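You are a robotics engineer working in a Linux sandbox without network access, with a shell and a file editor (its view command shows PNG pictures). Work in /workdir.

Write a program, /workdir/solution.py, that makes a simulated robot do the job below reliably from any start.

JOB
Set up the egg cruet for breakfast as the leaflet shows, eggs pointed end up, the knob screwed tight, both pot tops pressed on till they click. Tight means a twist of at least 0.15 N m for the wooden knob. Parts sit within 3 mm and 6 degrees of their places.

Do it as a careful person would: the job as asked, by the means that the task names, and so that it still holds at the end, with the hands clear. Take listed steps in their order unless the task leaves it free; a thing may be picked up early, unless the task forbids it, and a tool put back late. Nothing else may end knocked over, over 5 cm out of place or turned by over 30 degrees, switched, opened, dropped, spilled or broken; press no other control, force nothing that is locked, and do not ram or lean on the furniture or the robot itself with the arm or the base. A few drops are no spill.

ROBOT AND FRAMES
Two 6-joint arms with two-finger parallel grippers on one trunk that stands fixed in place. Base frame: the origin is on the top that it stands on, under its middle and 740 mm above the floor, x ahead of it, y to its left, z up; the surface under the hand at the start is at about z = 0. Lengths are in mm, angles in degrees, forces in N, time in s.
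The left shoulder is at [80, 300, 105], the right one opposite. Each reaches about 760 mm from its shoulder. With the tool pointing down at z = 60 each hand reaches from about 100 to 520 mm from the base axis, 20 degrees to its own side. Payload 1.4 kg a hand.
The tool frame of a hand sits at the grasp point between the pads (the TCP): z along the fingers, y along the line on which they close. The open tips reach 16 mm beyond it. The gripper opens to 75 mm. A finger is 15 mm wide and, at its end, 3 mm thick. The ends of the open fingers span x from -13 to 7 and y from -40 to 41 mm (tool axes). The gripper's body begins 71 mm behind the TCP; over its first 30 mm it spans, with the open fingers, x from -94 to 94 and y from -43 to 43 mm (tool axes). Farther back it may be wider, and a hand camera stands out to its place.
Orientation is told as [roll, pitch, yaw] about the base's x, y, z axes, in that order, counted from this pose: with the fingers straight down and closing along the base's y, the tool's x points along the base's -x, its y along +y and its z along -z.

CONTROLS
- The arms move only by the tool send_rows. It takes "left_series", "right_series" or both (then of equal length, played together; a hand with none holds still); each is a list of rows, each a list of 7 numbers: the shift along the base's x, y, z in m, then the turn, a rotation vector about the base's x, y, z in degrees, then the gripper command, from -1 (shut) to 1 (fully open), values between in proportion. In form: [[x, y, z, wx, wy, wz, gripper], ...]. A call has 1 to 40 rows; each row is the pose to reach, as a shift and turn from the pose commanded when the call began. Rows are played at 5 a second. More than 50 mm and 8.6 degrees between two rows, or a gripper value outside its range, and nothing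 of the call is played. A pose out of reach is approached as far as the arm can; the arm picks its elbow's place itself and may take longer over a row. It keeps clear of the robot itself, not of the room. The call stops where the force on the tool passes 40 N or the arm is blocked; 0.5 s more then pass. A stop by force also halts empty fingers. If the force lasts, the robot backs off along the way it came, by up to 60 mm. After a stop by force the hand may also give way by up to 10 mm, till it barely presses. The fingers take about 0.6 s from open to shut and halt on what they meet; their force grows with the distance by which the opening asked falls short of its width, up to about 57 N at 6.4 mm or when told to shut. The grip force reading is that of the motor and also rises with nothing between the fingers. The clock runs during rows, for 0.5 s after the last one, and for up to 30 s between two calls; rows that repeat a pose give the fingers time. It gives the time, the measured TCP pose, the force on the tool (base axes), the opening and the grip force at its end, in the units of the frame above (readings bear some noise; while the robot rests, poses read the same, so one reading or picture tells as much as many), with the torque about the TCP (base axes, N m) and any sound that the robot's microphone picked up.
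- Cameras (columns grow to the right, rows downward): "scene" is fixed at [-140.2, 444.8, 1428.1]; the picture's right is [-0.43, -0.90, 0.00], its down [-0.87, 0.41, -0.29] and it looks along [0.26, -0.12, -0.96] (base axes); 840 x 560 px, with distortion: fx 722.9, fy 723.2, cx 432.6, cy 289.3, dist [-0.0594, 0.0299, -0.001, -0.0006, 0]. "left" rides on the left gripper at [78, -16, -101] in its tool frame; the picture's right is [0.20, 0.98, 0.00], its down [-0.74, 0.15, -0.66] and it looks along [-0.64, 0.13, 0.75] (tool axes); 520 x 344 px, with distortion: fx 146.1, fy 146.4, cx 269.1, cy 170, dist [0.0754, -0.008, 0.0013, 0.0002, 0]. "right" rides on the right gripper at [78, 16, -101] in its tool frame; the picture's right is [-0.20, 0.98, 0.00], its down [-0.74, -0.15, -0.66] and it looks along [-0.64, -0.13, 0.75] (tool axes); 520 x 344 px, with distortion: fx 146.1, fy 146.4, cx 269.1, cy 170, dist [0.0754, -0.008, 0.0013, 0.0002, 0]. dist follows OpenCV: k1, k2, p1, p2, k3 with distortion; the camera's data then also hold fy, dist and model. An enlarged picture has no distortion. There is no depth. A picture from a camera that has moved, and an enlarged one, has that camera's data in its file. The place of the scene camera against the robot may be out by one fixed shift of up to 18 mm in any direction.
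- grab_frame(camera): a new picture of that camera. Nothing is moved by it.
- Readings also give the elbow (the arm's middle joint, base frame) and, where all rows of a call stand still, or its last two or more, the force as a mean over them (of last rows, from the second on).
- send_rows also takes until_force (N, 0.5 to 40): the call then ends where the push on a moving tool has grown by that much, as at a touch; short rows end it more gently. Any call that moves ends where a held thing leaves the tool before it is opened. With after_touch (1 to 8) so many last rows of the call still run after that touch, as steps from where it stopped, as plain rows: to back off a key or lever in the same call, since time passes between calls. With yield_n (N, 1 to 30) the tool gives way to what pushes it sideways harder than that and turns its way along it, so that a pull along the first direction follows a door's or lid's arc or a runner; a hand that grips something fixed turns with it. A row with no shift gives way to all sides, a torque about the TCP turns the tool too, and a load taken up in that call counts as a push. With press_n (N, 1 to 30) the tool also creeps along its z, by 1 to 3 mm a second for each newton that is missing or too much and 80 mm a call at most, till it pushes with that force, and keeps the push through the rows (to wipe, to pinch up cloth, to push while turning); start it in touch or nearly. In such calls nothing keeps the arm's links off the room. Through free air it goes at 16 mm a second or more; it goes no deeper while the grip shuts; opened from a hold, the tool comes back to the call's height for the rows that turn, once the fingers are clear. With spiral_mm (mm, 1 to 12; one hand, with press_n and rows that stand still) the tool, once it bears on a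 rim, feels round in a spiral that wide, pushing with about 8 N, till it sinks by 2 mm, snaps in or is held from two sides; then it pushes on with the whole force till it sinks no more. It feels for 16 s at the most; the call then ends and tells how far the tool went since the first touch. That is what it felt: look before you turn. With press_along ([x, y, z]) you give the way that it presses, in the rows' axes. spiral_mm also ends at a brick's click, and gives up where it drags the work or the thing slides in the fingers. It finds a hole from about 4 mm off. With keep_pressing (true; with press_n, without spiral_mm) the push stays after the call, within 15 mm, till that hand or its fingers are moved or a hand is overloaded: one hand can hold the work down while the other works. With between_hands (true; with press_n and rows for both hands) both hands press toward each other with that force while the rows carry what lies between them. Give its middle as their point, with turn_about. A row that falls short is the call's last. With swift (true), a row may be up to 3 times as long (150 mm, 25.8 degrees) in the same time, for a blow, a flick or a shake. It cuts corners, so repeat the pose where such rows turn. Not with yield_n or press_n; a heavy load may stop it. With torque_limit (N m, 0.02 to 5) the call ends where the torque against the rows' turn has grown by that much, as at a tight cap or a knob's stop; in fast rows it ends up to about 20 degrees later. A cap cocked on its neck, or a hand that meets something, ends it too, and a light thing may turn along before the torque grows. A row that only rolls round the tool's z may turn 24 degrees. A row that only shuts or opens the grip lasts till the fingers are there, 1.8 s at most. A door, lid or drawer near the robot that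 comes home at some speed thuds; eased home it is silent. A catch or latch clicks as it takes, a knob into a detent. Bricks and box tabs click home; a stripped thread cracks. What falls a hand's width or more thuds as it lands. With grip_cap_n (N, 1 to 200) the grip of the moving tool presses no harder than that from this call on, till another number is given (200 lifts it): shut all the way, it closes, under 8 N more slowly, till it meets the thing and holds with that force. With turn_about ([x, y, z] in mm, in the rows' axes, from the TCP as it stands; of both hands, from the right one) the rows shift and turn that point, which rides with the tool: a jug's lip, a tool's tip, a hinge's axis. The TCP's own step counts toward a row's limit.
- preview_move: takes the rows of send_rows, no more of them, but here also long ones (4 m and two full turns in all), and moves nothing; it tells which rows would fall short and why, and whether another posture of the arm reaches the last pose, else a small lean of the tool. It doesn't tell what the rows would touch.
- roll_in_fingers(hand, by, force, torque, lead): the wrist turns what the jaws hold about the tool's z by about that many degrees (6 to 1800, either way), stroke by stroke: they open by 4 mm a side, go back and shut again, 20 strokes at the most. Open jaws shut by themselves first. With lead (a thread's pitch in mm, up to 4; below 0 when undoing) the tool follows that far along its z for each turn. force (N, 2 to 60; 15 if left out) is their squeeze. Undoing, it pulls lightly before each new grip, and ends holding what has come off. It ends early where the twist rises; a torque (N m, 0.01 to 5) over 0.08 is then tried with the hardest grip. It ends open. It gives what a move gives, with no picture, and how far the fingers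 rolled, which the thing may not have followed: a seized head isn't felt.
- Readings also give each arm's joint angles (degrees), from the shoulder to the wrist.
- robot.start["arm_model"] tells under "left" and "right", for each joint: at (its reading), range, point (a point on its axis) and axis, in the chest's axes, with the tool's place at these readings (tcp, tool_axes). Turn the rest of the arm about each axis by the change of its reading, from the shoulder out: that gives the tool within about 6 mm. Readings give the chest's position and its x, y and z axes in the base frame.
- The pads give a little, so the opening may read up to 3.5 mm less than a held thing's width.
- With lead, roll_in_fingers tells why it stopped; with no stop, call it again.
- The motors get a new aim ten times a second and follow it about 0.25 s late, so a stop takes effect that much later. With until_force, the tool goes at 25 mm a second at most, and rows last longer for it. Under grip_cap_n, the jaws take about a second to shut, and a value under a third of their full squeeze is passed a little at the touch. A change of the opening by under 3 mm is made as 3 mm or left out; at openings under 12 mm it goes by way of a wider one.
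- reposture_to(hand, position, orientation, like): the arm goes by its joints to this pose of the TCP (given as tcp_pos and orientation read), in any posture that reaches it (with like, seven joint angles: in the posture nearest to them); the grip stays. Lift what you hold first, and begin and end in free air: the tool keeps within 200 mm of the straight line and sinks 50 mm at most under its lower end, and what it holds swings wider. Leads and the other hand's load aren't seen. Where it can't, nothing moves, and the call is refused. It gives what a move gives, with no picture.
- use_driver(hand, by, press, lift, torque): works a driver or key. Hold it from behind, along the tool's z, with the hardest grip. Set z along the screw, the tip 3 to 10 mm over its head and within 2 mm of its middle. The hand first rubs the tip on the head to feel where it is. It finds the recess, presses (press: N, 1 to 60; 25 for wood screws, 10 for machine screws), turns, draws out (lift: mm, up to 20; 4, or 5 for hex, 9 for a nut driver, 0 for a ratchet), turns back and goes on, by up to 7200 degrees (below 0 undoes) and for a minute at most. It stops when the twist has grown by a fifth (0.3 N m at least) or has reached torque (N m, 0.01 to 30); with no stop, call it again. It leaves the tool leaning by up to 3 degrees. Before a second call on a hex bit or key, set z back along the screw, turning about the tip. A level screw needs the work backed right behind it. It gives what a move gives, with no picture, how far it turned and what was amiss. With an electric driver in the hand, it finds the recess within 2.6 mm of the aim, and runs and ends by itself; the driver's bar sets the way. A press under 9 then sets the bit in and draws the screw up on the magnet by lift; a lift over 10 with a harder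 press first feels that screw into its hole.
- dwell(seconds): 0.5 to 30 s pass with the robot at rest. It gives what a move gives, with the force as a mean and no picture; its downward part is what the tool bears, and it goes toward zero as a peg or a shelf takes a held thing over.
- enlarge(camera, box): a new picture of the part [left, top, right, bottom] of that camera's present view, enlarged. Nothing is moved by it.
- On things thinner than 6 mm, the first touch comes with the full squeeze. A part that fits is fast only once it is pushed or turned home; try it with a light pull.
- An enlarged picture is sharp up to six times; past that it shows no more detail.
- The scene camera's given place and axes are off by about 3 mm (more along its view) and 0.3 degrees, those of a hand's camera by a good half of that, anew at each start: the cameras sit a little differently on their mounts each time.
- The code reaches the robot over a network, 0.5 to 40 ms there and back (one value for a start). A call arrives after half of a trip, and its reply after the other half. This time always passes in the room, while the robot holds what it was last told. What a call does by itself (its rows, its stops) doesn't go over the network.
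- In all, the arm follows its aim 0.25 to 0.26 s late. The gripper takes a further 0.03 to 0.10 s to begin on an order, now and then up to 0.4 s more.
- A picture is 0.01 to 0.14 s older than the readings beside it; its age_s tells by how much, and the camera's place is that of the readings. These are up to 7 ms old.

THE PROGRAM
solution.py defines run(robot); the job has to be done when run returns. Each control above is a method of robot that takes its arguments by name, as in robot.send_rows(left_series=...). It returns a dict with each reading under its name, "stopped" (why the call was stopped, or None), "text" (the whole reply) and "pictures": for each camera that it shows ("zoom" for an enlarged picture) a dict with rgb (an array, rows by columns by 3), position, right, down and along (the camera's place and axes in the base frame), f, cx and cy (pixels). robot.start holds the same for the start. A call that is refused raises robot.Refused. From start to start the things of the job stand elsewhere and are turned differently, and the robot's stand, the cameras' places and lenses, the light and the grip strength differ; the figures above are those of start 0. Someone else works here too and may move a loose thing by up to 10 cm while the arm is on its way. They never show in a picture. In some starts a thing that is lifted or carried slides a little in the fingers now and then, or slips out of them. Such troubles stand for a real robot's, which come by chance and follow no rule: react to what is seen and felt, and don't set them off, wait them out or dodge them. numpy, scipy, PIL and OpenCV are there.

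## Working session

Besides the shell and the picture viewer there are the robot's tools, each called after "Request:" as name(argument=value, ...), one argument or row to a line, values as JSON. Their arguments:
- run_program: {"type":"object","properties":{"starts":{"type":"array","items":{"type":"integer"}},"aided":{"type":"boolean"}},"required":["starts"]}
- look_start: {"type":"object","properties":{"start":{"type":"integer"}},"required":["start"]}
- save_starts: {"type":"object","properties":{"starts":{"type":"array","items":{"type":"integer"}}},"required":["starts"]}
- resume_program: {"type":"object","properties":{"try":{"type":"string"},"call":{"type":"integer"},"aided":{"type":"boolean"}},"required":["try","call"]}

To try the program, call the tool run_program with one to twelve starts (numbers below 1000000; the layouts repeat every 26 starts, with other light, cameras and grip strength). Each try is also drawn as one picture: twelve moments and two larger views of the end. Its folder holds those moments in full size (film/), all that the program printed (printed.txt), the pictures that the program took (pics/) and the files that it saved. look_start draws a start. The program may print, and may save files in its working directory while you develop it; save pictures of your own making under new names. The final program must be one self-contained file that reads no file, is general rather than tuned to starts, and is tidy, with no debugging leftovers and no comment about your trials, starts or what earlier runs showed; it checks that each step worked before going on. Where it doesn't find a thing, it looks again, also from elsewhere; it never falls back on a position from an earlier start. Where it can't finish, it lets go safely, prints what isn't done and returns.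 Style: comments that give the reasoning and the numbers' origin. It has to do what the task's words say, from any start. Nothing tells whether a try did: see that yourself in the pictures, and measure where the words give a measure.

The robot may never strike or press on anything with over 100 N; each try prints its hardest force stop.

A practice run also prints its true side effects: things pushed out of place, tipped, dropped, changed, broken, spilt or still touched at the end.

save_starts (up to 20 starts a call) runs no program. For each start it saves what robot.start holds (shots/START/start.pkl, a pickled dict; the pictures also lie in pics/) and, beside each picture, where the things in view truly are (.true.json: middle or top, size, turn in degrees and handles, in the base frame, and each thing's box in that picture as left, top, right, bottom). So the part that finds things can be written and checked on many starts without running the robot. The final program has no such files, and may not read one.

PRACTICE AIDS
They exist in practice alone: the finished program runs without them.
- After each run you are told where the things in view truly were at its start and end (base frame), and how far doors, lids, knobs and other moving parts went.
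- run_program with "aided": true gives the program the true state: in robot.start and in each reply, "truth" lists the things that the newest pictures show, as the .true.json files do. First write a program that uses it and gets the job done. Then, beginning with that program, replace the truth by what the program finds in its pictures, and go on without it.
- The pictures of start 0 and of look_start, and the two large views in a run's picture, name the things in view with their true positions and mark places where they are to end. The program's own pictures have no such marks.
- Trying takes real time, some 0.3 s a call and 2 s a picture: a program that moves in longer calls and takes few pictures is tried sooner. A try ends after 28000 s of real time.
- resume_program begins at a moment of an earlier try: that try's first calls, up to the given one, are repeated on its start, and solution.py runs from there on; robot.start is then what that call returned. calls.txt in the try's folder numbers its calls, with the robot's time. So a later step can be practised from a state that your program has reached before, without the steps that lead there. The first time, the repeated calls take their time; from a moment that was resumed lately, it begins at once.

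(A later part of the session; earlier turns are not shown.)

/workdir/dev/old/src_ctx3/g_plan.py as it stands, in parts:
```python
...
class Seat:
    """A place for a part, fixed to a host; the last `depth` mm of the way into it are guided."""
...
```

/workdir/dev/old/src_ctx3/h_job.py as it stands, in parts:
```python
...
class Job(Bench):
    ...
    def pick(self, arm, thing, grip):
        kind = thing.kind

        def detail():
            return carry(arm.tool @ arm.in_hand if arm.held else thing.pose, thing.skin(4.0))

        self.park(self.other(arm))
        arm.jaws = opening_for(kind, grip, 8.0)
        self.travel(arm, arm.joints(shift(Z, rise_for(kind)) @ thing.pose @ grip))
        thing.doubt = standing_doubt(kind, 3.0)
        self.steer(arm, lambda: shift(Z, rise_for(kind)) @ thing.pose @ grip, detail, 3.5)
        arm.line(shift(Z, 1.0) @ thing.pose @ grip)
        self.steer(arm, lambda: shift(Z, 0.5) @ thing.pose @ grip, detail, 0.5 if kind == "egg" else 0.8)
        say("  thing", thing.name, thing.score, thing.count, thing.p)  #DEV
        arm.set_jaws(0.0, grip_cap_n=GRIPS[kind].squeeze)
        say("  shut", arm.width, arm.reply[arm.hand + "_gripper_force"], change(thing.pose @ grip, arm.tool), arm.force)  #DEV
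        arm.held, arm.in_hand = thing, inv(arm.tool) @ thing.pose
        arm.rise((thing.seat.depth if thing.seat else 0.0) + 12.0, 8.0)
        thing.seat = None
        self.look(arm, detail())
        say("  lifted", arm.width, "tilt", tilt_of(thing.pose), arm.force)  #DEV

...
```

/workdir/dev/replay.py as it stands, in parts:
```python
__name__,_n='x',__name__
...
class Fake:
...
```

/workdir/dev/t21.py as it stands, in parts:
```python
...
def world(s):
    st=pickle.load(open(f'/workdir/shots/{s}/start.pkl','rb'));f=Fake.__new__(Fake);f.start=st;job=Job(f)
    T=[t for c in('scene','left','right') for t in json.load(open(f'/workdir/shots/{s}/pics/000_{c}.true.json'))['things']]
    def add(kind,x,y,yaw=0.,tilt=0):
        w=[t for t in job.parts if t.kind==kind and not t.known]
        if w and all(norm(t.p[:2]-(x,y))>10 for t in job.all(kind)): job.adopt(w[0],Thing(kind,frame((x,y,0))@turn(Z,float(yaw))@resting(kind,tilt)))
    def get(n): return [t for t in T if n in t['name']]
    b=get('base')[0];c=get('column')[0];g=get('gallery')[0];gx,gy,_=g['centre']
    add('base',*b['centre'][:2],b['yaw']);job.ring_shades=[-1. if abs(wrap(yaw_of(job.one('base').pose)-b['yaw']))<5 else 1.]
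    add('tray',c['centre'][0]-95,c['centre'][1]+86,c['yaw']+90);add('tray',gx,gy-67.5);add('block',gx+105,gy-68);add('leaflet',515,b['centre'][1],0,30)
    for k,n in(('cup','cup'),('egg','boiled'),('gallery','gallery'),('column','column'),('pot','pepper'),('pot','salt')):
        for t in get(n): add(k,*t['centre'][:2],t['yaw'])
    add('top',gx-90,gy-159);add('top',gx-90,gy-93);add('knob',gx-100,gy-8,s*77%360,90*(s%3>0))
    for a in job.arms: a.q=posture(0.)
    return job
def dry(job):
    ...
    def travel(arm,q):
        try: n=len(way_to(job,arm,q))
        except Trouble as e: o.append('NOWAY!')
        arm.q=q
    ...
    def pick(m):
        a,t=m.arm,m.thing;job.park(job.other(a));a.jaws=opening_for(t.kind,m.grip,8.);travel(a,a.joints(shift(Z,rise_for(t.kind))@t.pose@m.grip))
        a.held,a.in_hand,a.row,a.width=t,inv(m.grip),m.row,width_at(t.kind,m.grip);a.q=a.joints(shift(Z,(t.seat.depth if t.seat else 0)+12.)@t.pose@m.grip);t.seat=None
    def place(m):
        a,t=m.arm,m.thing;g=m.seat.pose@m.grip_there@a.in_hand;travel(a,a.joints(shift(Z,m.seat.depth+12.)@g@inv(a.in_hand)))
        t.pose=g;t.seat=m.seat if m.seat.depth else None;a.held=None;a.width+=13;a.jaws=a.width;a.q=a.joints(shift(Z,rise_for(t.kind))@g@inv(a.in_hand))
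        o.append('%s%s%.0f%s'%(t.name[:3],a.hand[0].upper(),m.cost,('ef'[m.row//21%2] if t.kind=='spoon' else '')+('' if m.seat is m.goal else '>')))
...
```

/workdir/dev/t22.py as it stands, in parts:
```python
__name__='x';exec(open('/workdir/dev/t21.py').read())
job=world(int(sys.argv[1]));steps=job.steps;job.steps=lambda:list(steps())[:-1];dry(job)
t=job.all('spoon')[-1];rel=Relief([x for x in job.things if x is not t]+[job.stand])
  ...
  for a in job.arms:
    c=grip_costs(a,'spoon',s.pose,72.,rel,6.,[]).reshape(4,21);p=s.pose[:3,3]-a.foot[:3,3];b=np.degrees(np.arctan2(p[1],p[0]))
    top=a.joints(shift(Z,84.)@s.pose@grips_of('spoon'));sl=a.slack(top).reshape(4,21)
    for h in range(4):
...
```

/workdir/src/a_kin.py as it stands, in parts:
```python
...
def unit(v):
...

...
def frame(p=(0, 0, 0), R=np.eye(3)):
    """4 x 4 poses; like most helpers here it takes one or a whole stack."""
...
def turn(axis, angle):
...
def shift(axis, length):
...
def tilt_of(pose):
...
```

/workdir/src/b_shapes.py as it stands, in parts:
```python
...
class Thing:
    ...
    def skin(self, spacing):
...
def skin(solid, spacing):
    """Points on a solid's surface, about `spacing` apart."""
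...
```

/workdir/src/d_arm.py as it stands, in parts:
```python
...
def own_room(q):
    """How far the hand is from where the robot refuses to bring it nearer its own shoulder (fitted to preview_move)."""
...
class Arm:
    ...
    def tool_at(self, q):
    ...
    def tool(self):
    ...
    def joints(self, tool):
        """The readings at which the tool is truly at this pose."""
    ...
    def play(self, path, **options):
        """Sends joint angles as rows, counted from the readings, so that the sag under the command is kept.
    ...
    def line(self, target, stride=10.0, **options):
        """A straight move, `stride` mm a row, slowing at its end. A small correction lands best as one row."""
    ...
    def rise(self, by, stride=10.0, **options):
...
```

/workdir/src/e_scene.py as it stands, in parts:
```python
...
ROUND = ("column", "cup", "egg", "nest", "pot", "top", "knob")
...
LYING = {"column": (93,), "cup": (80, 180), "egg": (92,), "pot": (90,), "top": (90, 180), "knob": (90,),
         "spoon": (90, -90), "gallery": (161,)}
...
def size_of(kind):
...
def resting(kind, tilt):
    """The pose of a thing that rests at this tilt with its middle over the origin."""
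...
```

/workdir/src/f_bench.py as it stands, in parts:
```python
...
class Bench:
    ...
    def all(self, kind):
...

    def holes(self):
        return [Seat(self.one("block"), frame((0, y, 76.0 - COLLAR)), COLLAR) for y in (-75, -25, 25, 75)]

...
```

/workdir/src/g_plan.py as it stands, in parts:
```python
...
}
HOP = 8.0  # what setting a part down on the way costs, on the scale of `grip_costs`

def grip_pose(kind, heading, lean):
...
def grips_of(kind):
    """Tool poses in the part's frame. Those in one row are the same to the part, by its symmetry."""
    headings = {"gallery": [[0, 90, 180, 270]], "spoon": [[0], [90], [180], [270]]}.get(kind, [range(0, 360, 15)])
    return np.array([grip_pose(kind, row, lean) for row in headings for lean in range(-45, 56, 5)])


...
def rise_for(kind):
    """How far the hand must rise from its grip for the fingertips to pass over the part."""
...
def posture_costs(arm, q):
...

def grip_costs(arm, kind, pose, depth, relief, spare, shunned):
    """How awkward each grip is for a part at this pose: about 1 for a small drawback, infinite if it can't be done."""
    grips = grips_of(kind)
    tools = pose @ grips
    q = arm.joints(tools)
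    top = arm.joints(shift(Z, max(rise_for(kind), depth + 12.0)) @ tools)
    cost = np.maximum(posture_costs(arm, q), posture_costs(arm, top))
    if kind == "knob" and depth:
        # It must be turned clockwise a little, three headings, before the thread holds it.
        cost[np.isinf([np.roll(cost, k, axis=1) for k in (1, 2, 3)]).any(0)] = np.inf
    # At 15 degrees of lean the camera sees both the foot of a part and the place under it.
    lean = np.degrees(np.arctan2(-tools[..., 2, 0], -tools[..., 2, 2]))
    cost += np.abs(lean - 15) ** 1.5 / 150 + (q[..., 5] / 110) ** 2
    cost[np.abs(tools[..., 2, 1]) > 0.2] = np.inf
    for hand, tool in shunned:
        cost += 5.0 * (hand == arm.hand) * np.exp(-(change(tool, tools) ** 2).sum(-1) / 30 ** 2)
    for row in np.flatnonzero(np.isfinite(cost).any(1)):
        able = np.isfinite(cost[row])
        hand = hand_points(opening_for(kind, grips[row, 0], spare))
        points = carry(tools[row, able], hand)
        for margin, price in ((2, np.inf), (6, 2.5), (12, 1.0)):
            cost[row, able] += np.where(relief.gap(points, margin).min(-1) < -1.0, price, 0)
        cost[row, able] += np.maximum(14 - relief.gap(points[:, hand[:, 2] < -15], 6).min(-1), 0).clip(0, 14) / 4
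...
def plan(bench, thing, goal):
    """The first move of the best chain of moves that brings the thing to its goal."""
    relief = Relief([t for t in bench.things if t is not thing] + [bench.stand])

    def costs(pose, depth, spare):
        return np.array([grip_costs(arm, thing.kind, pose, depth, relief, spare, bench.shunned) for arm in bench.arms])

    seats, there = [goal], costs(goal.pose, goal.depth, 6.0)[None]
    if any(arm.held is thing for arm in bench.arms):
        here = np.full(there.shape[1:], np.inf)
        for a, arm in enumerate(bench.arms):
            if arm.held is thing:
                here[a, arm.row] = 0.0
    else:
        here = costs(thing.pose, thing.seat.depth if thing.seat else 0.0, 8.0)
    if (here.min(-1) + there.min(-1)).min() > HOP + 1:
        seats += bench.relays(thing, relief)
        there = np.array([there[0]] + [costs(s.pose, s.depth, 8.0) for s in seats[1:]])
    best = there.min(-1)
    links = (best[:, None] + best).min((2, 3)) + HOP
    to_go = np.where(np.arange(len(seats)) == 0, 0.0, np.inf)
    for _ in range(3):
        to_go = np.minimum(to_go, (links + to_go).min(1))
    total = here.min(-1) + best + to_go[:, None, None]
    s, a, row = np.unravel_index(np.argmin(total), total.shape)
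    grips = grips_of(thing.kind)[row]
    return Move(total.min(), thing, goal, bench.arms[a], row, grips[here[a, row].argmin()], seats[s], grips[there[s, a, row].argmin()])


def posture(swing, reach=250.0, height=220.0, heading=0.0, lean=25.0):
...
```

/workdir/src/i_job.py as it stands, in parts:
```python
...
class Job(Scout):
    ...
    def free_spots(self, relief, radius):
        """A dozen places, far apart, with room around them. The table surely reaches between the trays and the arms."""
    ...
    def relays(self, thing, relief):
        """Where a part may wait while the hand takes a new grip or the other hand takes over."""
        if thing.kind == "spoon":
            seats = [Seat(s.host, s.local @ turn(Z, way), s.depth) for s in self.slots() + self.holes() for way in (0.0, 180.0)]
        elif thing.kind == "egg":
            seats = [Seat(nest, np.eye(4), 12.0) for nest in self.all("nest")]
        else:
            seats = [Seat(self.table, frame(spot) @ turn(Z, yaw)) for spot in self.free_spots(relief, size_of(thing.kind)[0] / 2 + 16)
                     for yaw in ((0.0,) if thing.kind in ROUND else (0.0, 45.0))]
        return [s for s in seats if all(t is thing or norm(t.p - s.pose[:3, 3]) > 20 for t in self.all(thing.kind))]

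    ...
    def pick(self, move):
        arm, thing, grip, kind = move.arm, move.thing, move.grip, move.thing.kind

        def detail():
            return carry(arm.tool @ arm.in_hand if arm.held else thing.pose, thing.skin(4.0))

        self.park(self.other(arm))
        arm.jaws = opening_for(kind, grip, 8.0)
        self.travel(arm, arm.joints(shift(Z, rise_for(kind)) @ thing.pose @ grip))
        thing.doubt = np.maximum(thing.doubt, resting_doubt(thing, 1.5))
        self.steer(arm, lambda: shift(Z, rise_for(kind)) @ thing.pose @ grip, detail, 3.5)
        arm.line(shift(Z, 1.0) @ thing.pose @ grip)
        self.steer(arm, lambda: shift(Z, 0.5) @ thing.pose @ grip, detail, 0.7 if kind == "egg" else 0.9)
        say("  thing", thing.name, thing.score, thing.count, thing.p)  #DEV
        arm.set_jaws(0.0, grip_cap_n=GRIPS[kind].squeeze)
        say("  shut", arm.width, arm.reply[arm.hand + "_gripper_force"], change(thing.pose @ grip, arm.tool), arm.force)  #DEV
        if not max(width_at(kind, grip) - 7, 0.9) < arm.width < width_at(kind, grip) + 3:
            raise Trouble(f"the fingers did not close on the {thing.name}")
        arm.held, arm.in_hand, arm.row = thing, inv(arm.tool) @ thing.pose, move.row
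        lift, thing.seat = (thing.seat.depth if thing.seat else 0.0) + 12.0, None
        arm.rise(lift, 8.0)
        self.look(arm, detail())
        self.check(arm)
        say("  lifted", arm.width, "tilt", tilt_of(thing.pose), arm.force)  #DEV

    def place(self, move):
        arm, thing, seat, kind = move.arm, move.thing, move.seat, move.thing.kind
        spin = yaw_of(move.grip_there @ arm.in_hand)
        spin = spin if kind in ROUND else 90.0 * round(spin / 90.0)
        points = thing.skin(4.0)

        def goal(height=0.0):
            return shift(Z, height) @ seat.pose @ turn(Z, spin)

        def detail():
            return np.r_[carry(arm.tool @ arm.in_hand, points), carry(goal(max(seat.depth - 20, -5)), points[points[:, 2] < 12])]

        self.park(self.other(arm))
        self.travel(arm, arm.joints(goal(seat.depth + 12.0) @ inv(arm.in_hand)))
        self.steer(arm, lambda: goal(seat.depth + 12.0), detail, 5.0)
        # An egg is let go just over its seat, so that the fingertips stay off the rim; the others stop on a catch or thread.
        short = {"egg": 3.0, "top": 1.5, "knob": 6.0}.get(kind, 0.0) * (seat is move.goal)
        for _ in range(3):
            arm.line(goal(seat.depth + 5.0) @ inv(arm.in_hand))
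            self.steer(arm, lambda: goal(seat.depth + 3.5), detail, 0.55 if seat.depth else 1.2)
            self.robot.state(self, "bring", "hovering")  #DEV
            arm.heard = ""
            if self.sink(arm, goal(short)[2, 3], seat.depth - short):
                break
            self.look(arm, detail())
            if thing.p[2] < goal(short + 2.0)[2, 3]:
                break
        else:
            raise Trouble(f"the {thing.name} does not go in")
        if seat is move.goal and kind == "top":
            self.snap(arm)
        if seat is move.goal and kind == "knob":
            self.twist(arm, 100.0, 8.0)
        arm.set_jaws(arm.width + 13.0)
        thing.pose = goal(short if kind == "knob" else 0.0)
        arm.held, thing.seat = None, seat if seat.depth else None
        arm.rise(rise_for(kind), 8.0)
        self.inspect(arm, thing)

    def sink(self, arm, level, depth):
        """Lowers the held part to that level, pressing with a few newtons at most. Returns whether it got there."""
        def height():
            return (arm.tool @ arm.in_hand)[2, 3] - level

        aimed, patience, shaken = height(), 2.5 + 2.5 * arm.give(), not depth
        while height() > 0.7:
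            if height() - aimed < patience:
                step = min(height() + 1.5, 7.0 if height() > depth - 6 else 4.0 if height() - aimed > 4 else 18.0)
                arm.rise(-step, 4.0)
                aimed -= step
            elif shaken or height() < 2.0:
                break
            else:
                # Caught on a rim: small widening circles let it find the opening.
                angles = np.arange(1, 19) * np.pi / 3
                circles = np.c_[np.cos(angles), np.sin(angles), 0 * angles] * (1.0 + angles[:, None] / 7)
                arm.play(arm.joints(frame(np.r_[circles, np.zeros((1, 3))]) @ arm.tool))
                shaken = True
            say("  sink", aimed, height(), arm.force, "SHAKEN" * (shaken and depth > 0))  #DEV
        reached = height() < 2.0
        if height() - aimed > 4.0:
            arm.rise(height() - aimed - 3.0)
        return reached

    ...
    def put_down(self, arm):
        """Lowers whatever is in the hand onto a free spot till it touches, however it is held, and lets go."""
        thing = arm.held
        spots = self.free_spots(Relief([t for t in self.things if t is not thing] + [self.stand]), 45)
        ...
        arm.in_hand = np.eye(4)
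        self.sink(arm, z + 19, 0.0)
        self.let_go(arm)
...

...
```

View /workdir/dev/v/a.png

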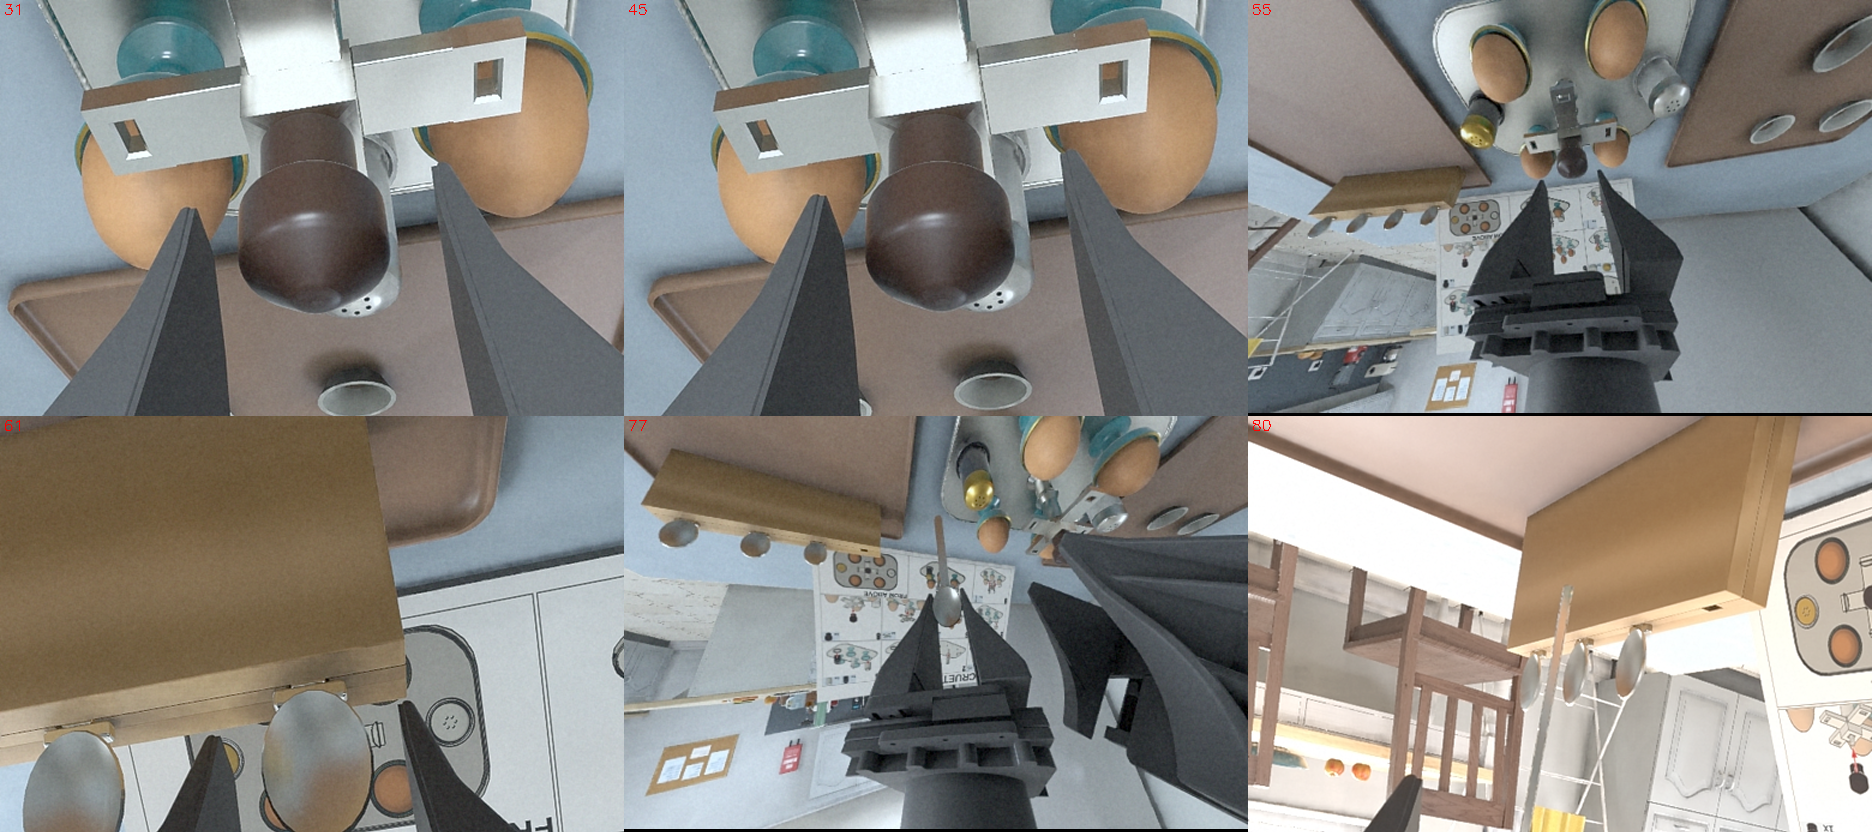

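```bash
cd /workdir; python - <<'E'
s=open('src/g_plan.py').read()
s=s.replace('''def grip_costs(arm, kind, pose, depth, relief, spare, shunned):
    """How awkward each grip is for a part at this pose: about 1 for a small drawback, infinite if it can't be done."""
    grips = grips_of(kind)
    tools = pose @ grips
    q = arm.joints(tools)
    top = arm.joints(shift(Z, max(rise_for(kind), depth + 12.0)) @ tools)
    cost = np.maximum(posture_costs(arm, q), posture_costs(arm, top))
''','''def drawn_out(arm, seat, slant, height):
    """The motion that draws a part so high out of its seat, leaning toward the arm by `slant` degrees as it comes free."""
    mouth = seat.pose[:3, 3] + seat.depth * Z
    # The wrist needs about a degree of lean for each 5 mm of height.
    lean = np.maximum(slant + (np.asarray(height) - seat.depth) / 5, 0) * (slant > 0)
    return frame(mouth) @ turn(unit(np.cross(mouth - arm.foot[:3, 3], Z)), lean) @ shift(Z, height) @ frame(-mouth)


def best_slant(arm, kind, seat, tools):
    """The slant at which to leave or enter a seat, and its cost. Only the gallery's short, roomy slots allow any."""
    slants = np.array([0.0, 1.5, 4.0, 6.5] if seat.host.kind == "gallery" else [0.0])
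    tops = [drawn_out(arm, seat, slant, max(rise_for(kind), seat.depth + HOVER)) @ tools for slant in slants]
    costs = np.array([posture_costs(arm, arm.joints(top)) + slant ** 2 / 12 for top, slant in zip(tops, slants)])
    return slants[costs.argmin(0)], costs.min(0)


def grip_costs(arm, kind, seat, relief, spare, shunned):
    """How awkward each grip is for a part in this seat: about 1 for a small drawback, infinite if it can't be done."""
    grips, pose, depth = grips_of(kind), seat.pose, seat.depth
    tools = pose @ grips
    q = arm.joints(tools)
    cost = np.maximum(posture_costs(arm, q), best_slant(arm, kind, seat, tools)[1])
''')
s=s.replace('''HOP = 8.0''','''HOVER = 10.0  # how far over a seat's mouth a part is carried
HOP = 8.0''')
s=s.replace('''    def costs(pose, depth, spare):
        return np.array([grip_costs(arm, thing.kind, pose, depth, relief''','''    def costs(seat, spare):
        return np.array([grip_costs(arm, thing.kind, seat, relief''')
s=s.replace("costs(goal.pose, goal.depth, 6.0)","costs(goal, 6.0)").replace("costs(thing.pose, thing.seat.depth if thing.seat else 0.0, 8.0)","costs(bench.perch(thing), 8.0)").replace("costs(s.pose, s.depth, 8.0)","costs(s, 8.0)")
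open('src/g_plan.py','w').write(s)
s=open('src/f_bench.py').read()
s=s.replace('''    def holes(self):''','''    def perch(self, thing):
        """A seat just where the thing is now."""
        host, depth = (thing.seat.host, thing.seat.depth) if thing.seat else (self.table, 0.0)
        return Seat(host, inv(host.pose) @ thing.pose, depth)

    def holes(self):''')
open('src/f_bench.py','w').write(s)
s=open('src/i_job.py').read()
s=s.replace('''        arm.held, arm.in_hand, arm.row = thing, inv(arm.tool) @ thing.pose, move.row
        lift, thing.seat = (thing.seat.depth if thing.seat else 0.0) + 12.0, None
        arm.rise(lift, 8.0)
''','''        seat, thing.seat = self.perch(thing), None
        arm.held, arm.in_hand, arm.row = thing, inv(arm.tool) @ thing.pose, move.row
        heights = np.linspace(0, seat.depth + HOVER + 2, int(seat.depth / 7) + 4)[1:]
        arm.play(arm.joints(drawn_out(arm, seat, best_slant(arm, kind, seat, thing.pose @ grip)[0], heights) @ arm.tool))
''')
s=s.replace('''        points = thing.skin(4.0)

        def goal(height=0.0):
            return shift(Z, height) @ seat.pose @ turn(Z, spin)''','''        points, slant = thing.skin(4.0), best_slant(arm, kind, seat, seat.pose @ move.grip_there)[0]

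        def goal(height=0.0):
            return drawn_out(arm, seat, slant, height) @ seat.pose @ turn(Z, spin)''')
s=s.replace("seat.depth + 12.0","seat.depth + HOVER")
s=s.replace("self.sink(arm, goal(short)[2, 3], seat.depth - short)","self.sink(arm, lambda height: goal(short + height), seat.depth - short)")
s=s.replace('''    def sink(self, arm, level, depth):
        """Lowers the held part to that level, pressing with a few newtons at most. Returns whether it got there."""
        def height():
            return (arm.tool @ arm.in_hand)[2, 3] - level
''','''    def sink(self, arm, way, depth):
        """Lowers the held part along way(height) to its end, pressing with a few newtons at most. Says if it got there."""
        def height():
            return (arm.tool @ arm.in_hand - way(0.0))[2, 3]
''')
s=s.replace("                arm.rise(-step, 4.0)\n","                arm.line(way(height() - step) @ inv(way(height())) @ arm.tool, 4.0)\n")
s=s.replace("self.sink(arm, z + 19, 0.0)","self.sink(arm, lambda height: shift(Z, z + 19 + height), 0.0)")
open('src/i_job.py','w').write(s)
s=open('dev/t21.py').read()
s=s.replace("a.q=a.joints(shift(Z,(t.seat.depth if t.seat else 0)+12.)@t.pose@m.grip)","se=job.perch(t);a.q=a.joints(drawn_out(a,se,best_slant(a,t.kind,se,t.pose@m.grip)[0],se.depth+HOVER)@t.pose@m.grip)")
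s=s.replace("shift(Z,m.seat.depth+12.)@g","drawn_out(a,m.seat,best_slant(a,t.kind,m.seat,m.seat.pose@m.grip_there)[0],m.seat.depth+HOVER)@g")
open('dev/t21.py','w').write(s)
s=open('dev/t22.py').read()
s=s.replace("'spoon',s.pose,72.,rel","'spoon',s,rel").replace("shift(Z,84.)@","drawn_out(a,s,6.5,82.)@")
open('dev/t22.py','w').write(s)
E
python dev/t22.py 1
```

```text
leans [0, 5, 10, 15, 20, 25, 30, 35, 40, 45, 50, 55]
[332. 223.] l r282 h 0 rel  12   .   .   .   .   .   .   .   .   .   .   6   3   0   0   0   0   1   1   1   1   2
[332. 223.] l r282 h 90 rel 102   .  11  11  12   9   9   9  10  10  13   .   .   .   .   .   .   .   .   .   .   .
[332. 223.] l r282 h 270 rel -77   .   .   .   .   .   .   .   .   .  13  12   9   8   7   8   9  12   .   .   .   .
[332. 223.] r r589 h 90 rel  24   .   .   .   .   .   .   .   .   .   .   .   .   .   .   .   .   .   x   5   4   4
[366. 185.] l r326 h 0 rel 107   x   x   x   x   x  11  11  11   9  10   .   .   .   .   .   .   .   .   .   .   .
[366. 185.] l r326 h 180 rel -72   .   .   .   .   .   .   .   .   .   6   5   6   7   9   9  12  15  15  16  17  18
[366. 185.] l r326 h 270 rel  17   .   .   .   .   .   .   .   .   .   .  10   8   7   7   7   7   7   7   6   6   4
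[366. 185.] r r573 h 0 rel  29   .   .   .   .   .   .   .   .   .   .   .   .   .   .   .   .   .   5   2   2   2
[366. 185.] r r573 h 90 rel 119  12   .   .   .   .   .   .   .   .   .   .   .   .   .   .   .   .   .   .   .   .
[404. 219.] l r353 h 90 rel -79   .   .   .   .   .   .   .   .   .   .  13  10   9   9   9  10  12  11   .   .   .
[404. 219.] l r353 h 180 rel  10   .   .   .   .   .   .   .   .   .   .   5   3   4   6   7   9  13  13  13  13  14
[404. 219.] l r353 h 270 rel 100  10  11  11  12   9   9  10  10  10  13   .   .   .   .   .   .   .   .   .   .   .
[404. 219.] r r622 h 270 rel  30   .   .   .   .   .   .   .   .   .   .   .   .   .   .   .   .   .   .   .   8   4
[370. 257.] l r312 h 0 rel -85   .   .   .   .   .   .   .   .  11  10   9   7   6   6   .   .   .   .   .   .   .
[370. 257.] l r312 h 90 rel   4   .   .   .   .   .   .   .   .   .   .  10   5   5   7   7   7   7   7   5   4   4
[370. 257.] l r312 h 180 rel  94   .   .   .   .   8   7   7   6   6   6   6   .   .   .   .   .   .   .   .   .   .
[370. 257.] r r637 h 180 rel  26   .   .   .   .   .   .   .   .   .   .   .   .   .   .   .   .   .   .   .   x  16
[440.   2.] l r482 h 0 rel  38   .   .   .   .   .   .   .   .   .   .   .   .   x   x   x   2   1   1   1   1   2
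[440.   2.] l r482 h 90 rel 128   .   .   .   .   .   .   .   .   .   .   .   .   .   .   .   .   .   .   .   .   .
[440.   2.] l r482 h 270 rel -51   .   .   .   .   .   .   .   .   .   .   .   .   .   x   x   x   2   1   1   3   x
[440.   2.] r r485 h 0 rel -38   .   .   .   .   .   .   .   .   .   .   .   .   x   x   x   2   1   1   1   1   2
[440.   2.] r r485 h 90 rel  51   .   .   .   .   .   .   .   .   .   .   .   .   .   x   x   x   3   2   5  11  11
```

```bash
cd /workdir; python - <<'E'
s=open('src/g_plan.py').read()
s=s.replace('''    return np.array([grip_pose(kind, row, lean) for row in headings for lean in range(-45, 56, 5)])''','''    leans = [*range(-45, 56, 5)] + [-135, -120, -105, -90, -75, -60, 65, 75, 90, 105, 120, 135] * (kind != "spoon")
    return np.array([grip_pose(kind, row, lean) for row in headings for lean in leans])''')
s=s.replace('''    cost[np.abs(tools[..., 2, 1]) > 0.2] = np.inf
''','''    cost += np.where(np.abs(tools[..., 2, 1]) > 0.2, np.inf, 100 * tools[..., 2, 1] ** 2)
''')
open('src/g_plan.py','w').write(s)
s=open('src/i_job.py').read()
a=s.index('        elif thing.kind == "egg":\n            seats');b=s.index('        return [s for s in seats if all(t is thing')
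s=s[:a]+'''        else:
            spots = self.free_spots(relief, size_of(kind)[0] / 2 + 16)
            poses = [frame(spot) @ turn(Z, yaw) for spot in spots for yaw in {"egg": (), "gallery": (0.0, 45.0)}.get(kind, (0.0,))]
            if tilt_of(thing.pose) > 30 and kind in ROUND:
                # The wrist can't stand a part up from every side, so it may first have to be laid another way round.
                poses += [frame(spot) @ turn(Z, 45.0 * k) @ resting(kind, LYING[kind][0])
                          for spot in self.free_spots(relief, size_of(kind)[2] / 2 + 22)[:6] for k in range(8)]
            seats = [Seat(self.table, pose) for pose in poses] + [Seat(nest, np.eye(4), 12.0) for nest in self.all("nest") if kind == "egg"]
'''+s[b:]
s=s.replace('''        if thing.kind == "spoon":
            seats = [Seat(s.host''','''        kind = thing.kind
        if kind == "spoon":
            seats = [Seat(s.host''')
s=s.replace('''thing.pose = goal(short if kind == "knob" else 0.0)''','''thing.pose = shift(Z, short if kind == "knob" else 0.0) @ seat.pose @ turn(Z, 0.0 if kind in ROUND else spin)''')
open('src/i_job.py','w').write(s)
s=open('dev/t21.py').read()
s=s.replace("o.append('NOWAY!')","o.append('NOWAY!%s%s%s%s'%(arm.hand,arm.tool[:3,3].round(),arm.tool_at(q)[:3,3].round(),own_room(np.array([arm.q,q])).round()))")
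s=s.replace("    for a in job.arms: a.q=posture(0.)","    for k in('cup','egg'):\n        for d in ((-190,90),(-190,170),(-95,85),(-95,170)): add(k,*(np.array(c['centre'][:2])+d))\n    for a in job.arms: a.q=posture(0.)")
open('dev/t21.py','w').write(s)
E
export OMP_NUM_THREADS=1; timeout 570 python dev/t21.py 1 3 5 7 9 11 13 15 17 19 21 23 25 >/tmp/o1 2>&1 & timeout 570 python dev/t21.py 4 6 8 10 12 14 18 20 22 24 0 2 >/tmp/o2 2>&1; wait; cat /tmp/o1 /tmp/o2 | sed -E 's/ [a-z]{3}[LR][0-4]\b//g'
```

```text
1 38s knoR6 spoR19e> spoL8e spoL15e> spoL6e spoR3e spoL2e
3 40s eggR5 spoR10e> spoL2e spoR7f spoR1e spoR1e
5 36s spoR19e> spoR10f spoR13f spoR3e spoR1e
7 39s knoL5 spoR19e> spoL10e spoL17e> spoL6e spoR7f spoR1e
9 38s spoR17e> spoL6e spoL5e spoR3e spoL2e
11 41s spoR18e> spoL8e spoL4e spoR2e spoR2e
13 46s knoR12> spoR18e> spoL7e spoL15e> spoL6e spoR2e spoL2e
15 42s eggR5 spoR14e> spoL5e spoR5f spoR2e spoR1e
17 41s knoR13> spoR18e> spoL9e spoL4e spoR3e spoR1e
19 40s spoR16e> spoL7e spoL4e spoR3e spoR1e
21 38s NOWAY!left[239. 411.  63.][360.  72.  86.][ 44. 139.] spoR17e> spoL8e spoL4e spoR3e spoR1e
23 38s spoR16e> spoL7e spoL3e spoL3e spoR2e
25 39s knoR7 spoR19e> spoL9e spoR2e spoL2e spoL3e
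4 39s NOWAY!right[ 297. -195.   85.][130. 180.  71.][ 99. 170.] NOWAY!right[130. 180.  59.][217. -91.  86.][179. 121.] spoR12e> spoL3e spoR6f spoR1e spoR1e
6 40s spoR15e> spoL7e spoR8f spoR4e spoR0e
8 37s knoL5 spoR19e> spoL7e spoL8e spoR3e spoL2e
10 38s spoR17e> spoL8e spoL6e spoR5e spoR1e
12 36s spoR19e> spoL7e spoR4e spoL3e spoL2e
14 40s spoR18e> spoL7e spoL8e spoR3e spoL2e
18 43s spoR18e> spoL7e spoL15e> spoL6e spoR2e spoL2e
20 42s NOWAY!right[ 323. -213.   85.][170. 245.  70.][100. 203.] NOWAY!right[170. 245.  58.][ 223. -123.   85.][212.  43.] knoR5 spoR16e> spoL8e spoR6f spoR4e spoR1e
22 40s knoR5 spoR21e> spoR12f spoR10e> spoL1e spoR1e spoR1e
24 40s spoR18e> spoL9e spoL4e spoR2e spoR1e
0 36s spoR19e> spoL8e spoL8e spoR2e spoL2e
2 38s knoR5 spoR16e> spoL7e spoL4e spoR3e spoR1e
```

```bash
cd /workdir; ls; ls src dev; wc -l src/*; ls runs | tail -5
```

```text
dev
pics
runs
shots
solution.py
src
start0
dev:
G.json
ba.pkl
ba_load.py
basic.py
build.py
cal_8_16.pkl
cal_8_42.pkl
cal_8_68.pkl
e1.py
e10.py
e11.py
e2.py
e3.py
e4.py
e5.py
e6.py
e7.py
e8.py
e9.py
geo.py
lag.py
lag2.py
lag3.py
lib.py
load.py
m_full.py
m_survey.py
mont.py
old
planview.py
rec.py
replay.py
sh.py
t1.py
t10.py
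t11.py
t12.py
t13.py
t14.py
t15.py
t16.py
t17.py
t18.py
t19.py
t2.py
t20.py
t21.py
t22.py
t3.py
t4.py
t5.py
t6.py
t7.py
t8.py
t9.py
v
view.py
w16.py

src:
a_kin.py
b_shapes.py
c_vision.py
d_arm.py
e_scene.py
f_bench.py
g_plan.py
h_scout.py
i_job.py
  133 src/a_kin.py
  249 src/b_shapes.py
  210 src/c_vision.py
  153 src/d_arm.py
  101 src/e_scene.py
  270 src/f_bench.py
  172 src/g_plan.py
  117 src/h_scout.py
  376 src/i_job.py
 1781 total
018_start16
019_start16
020_start16
021_start27
021_start8
```

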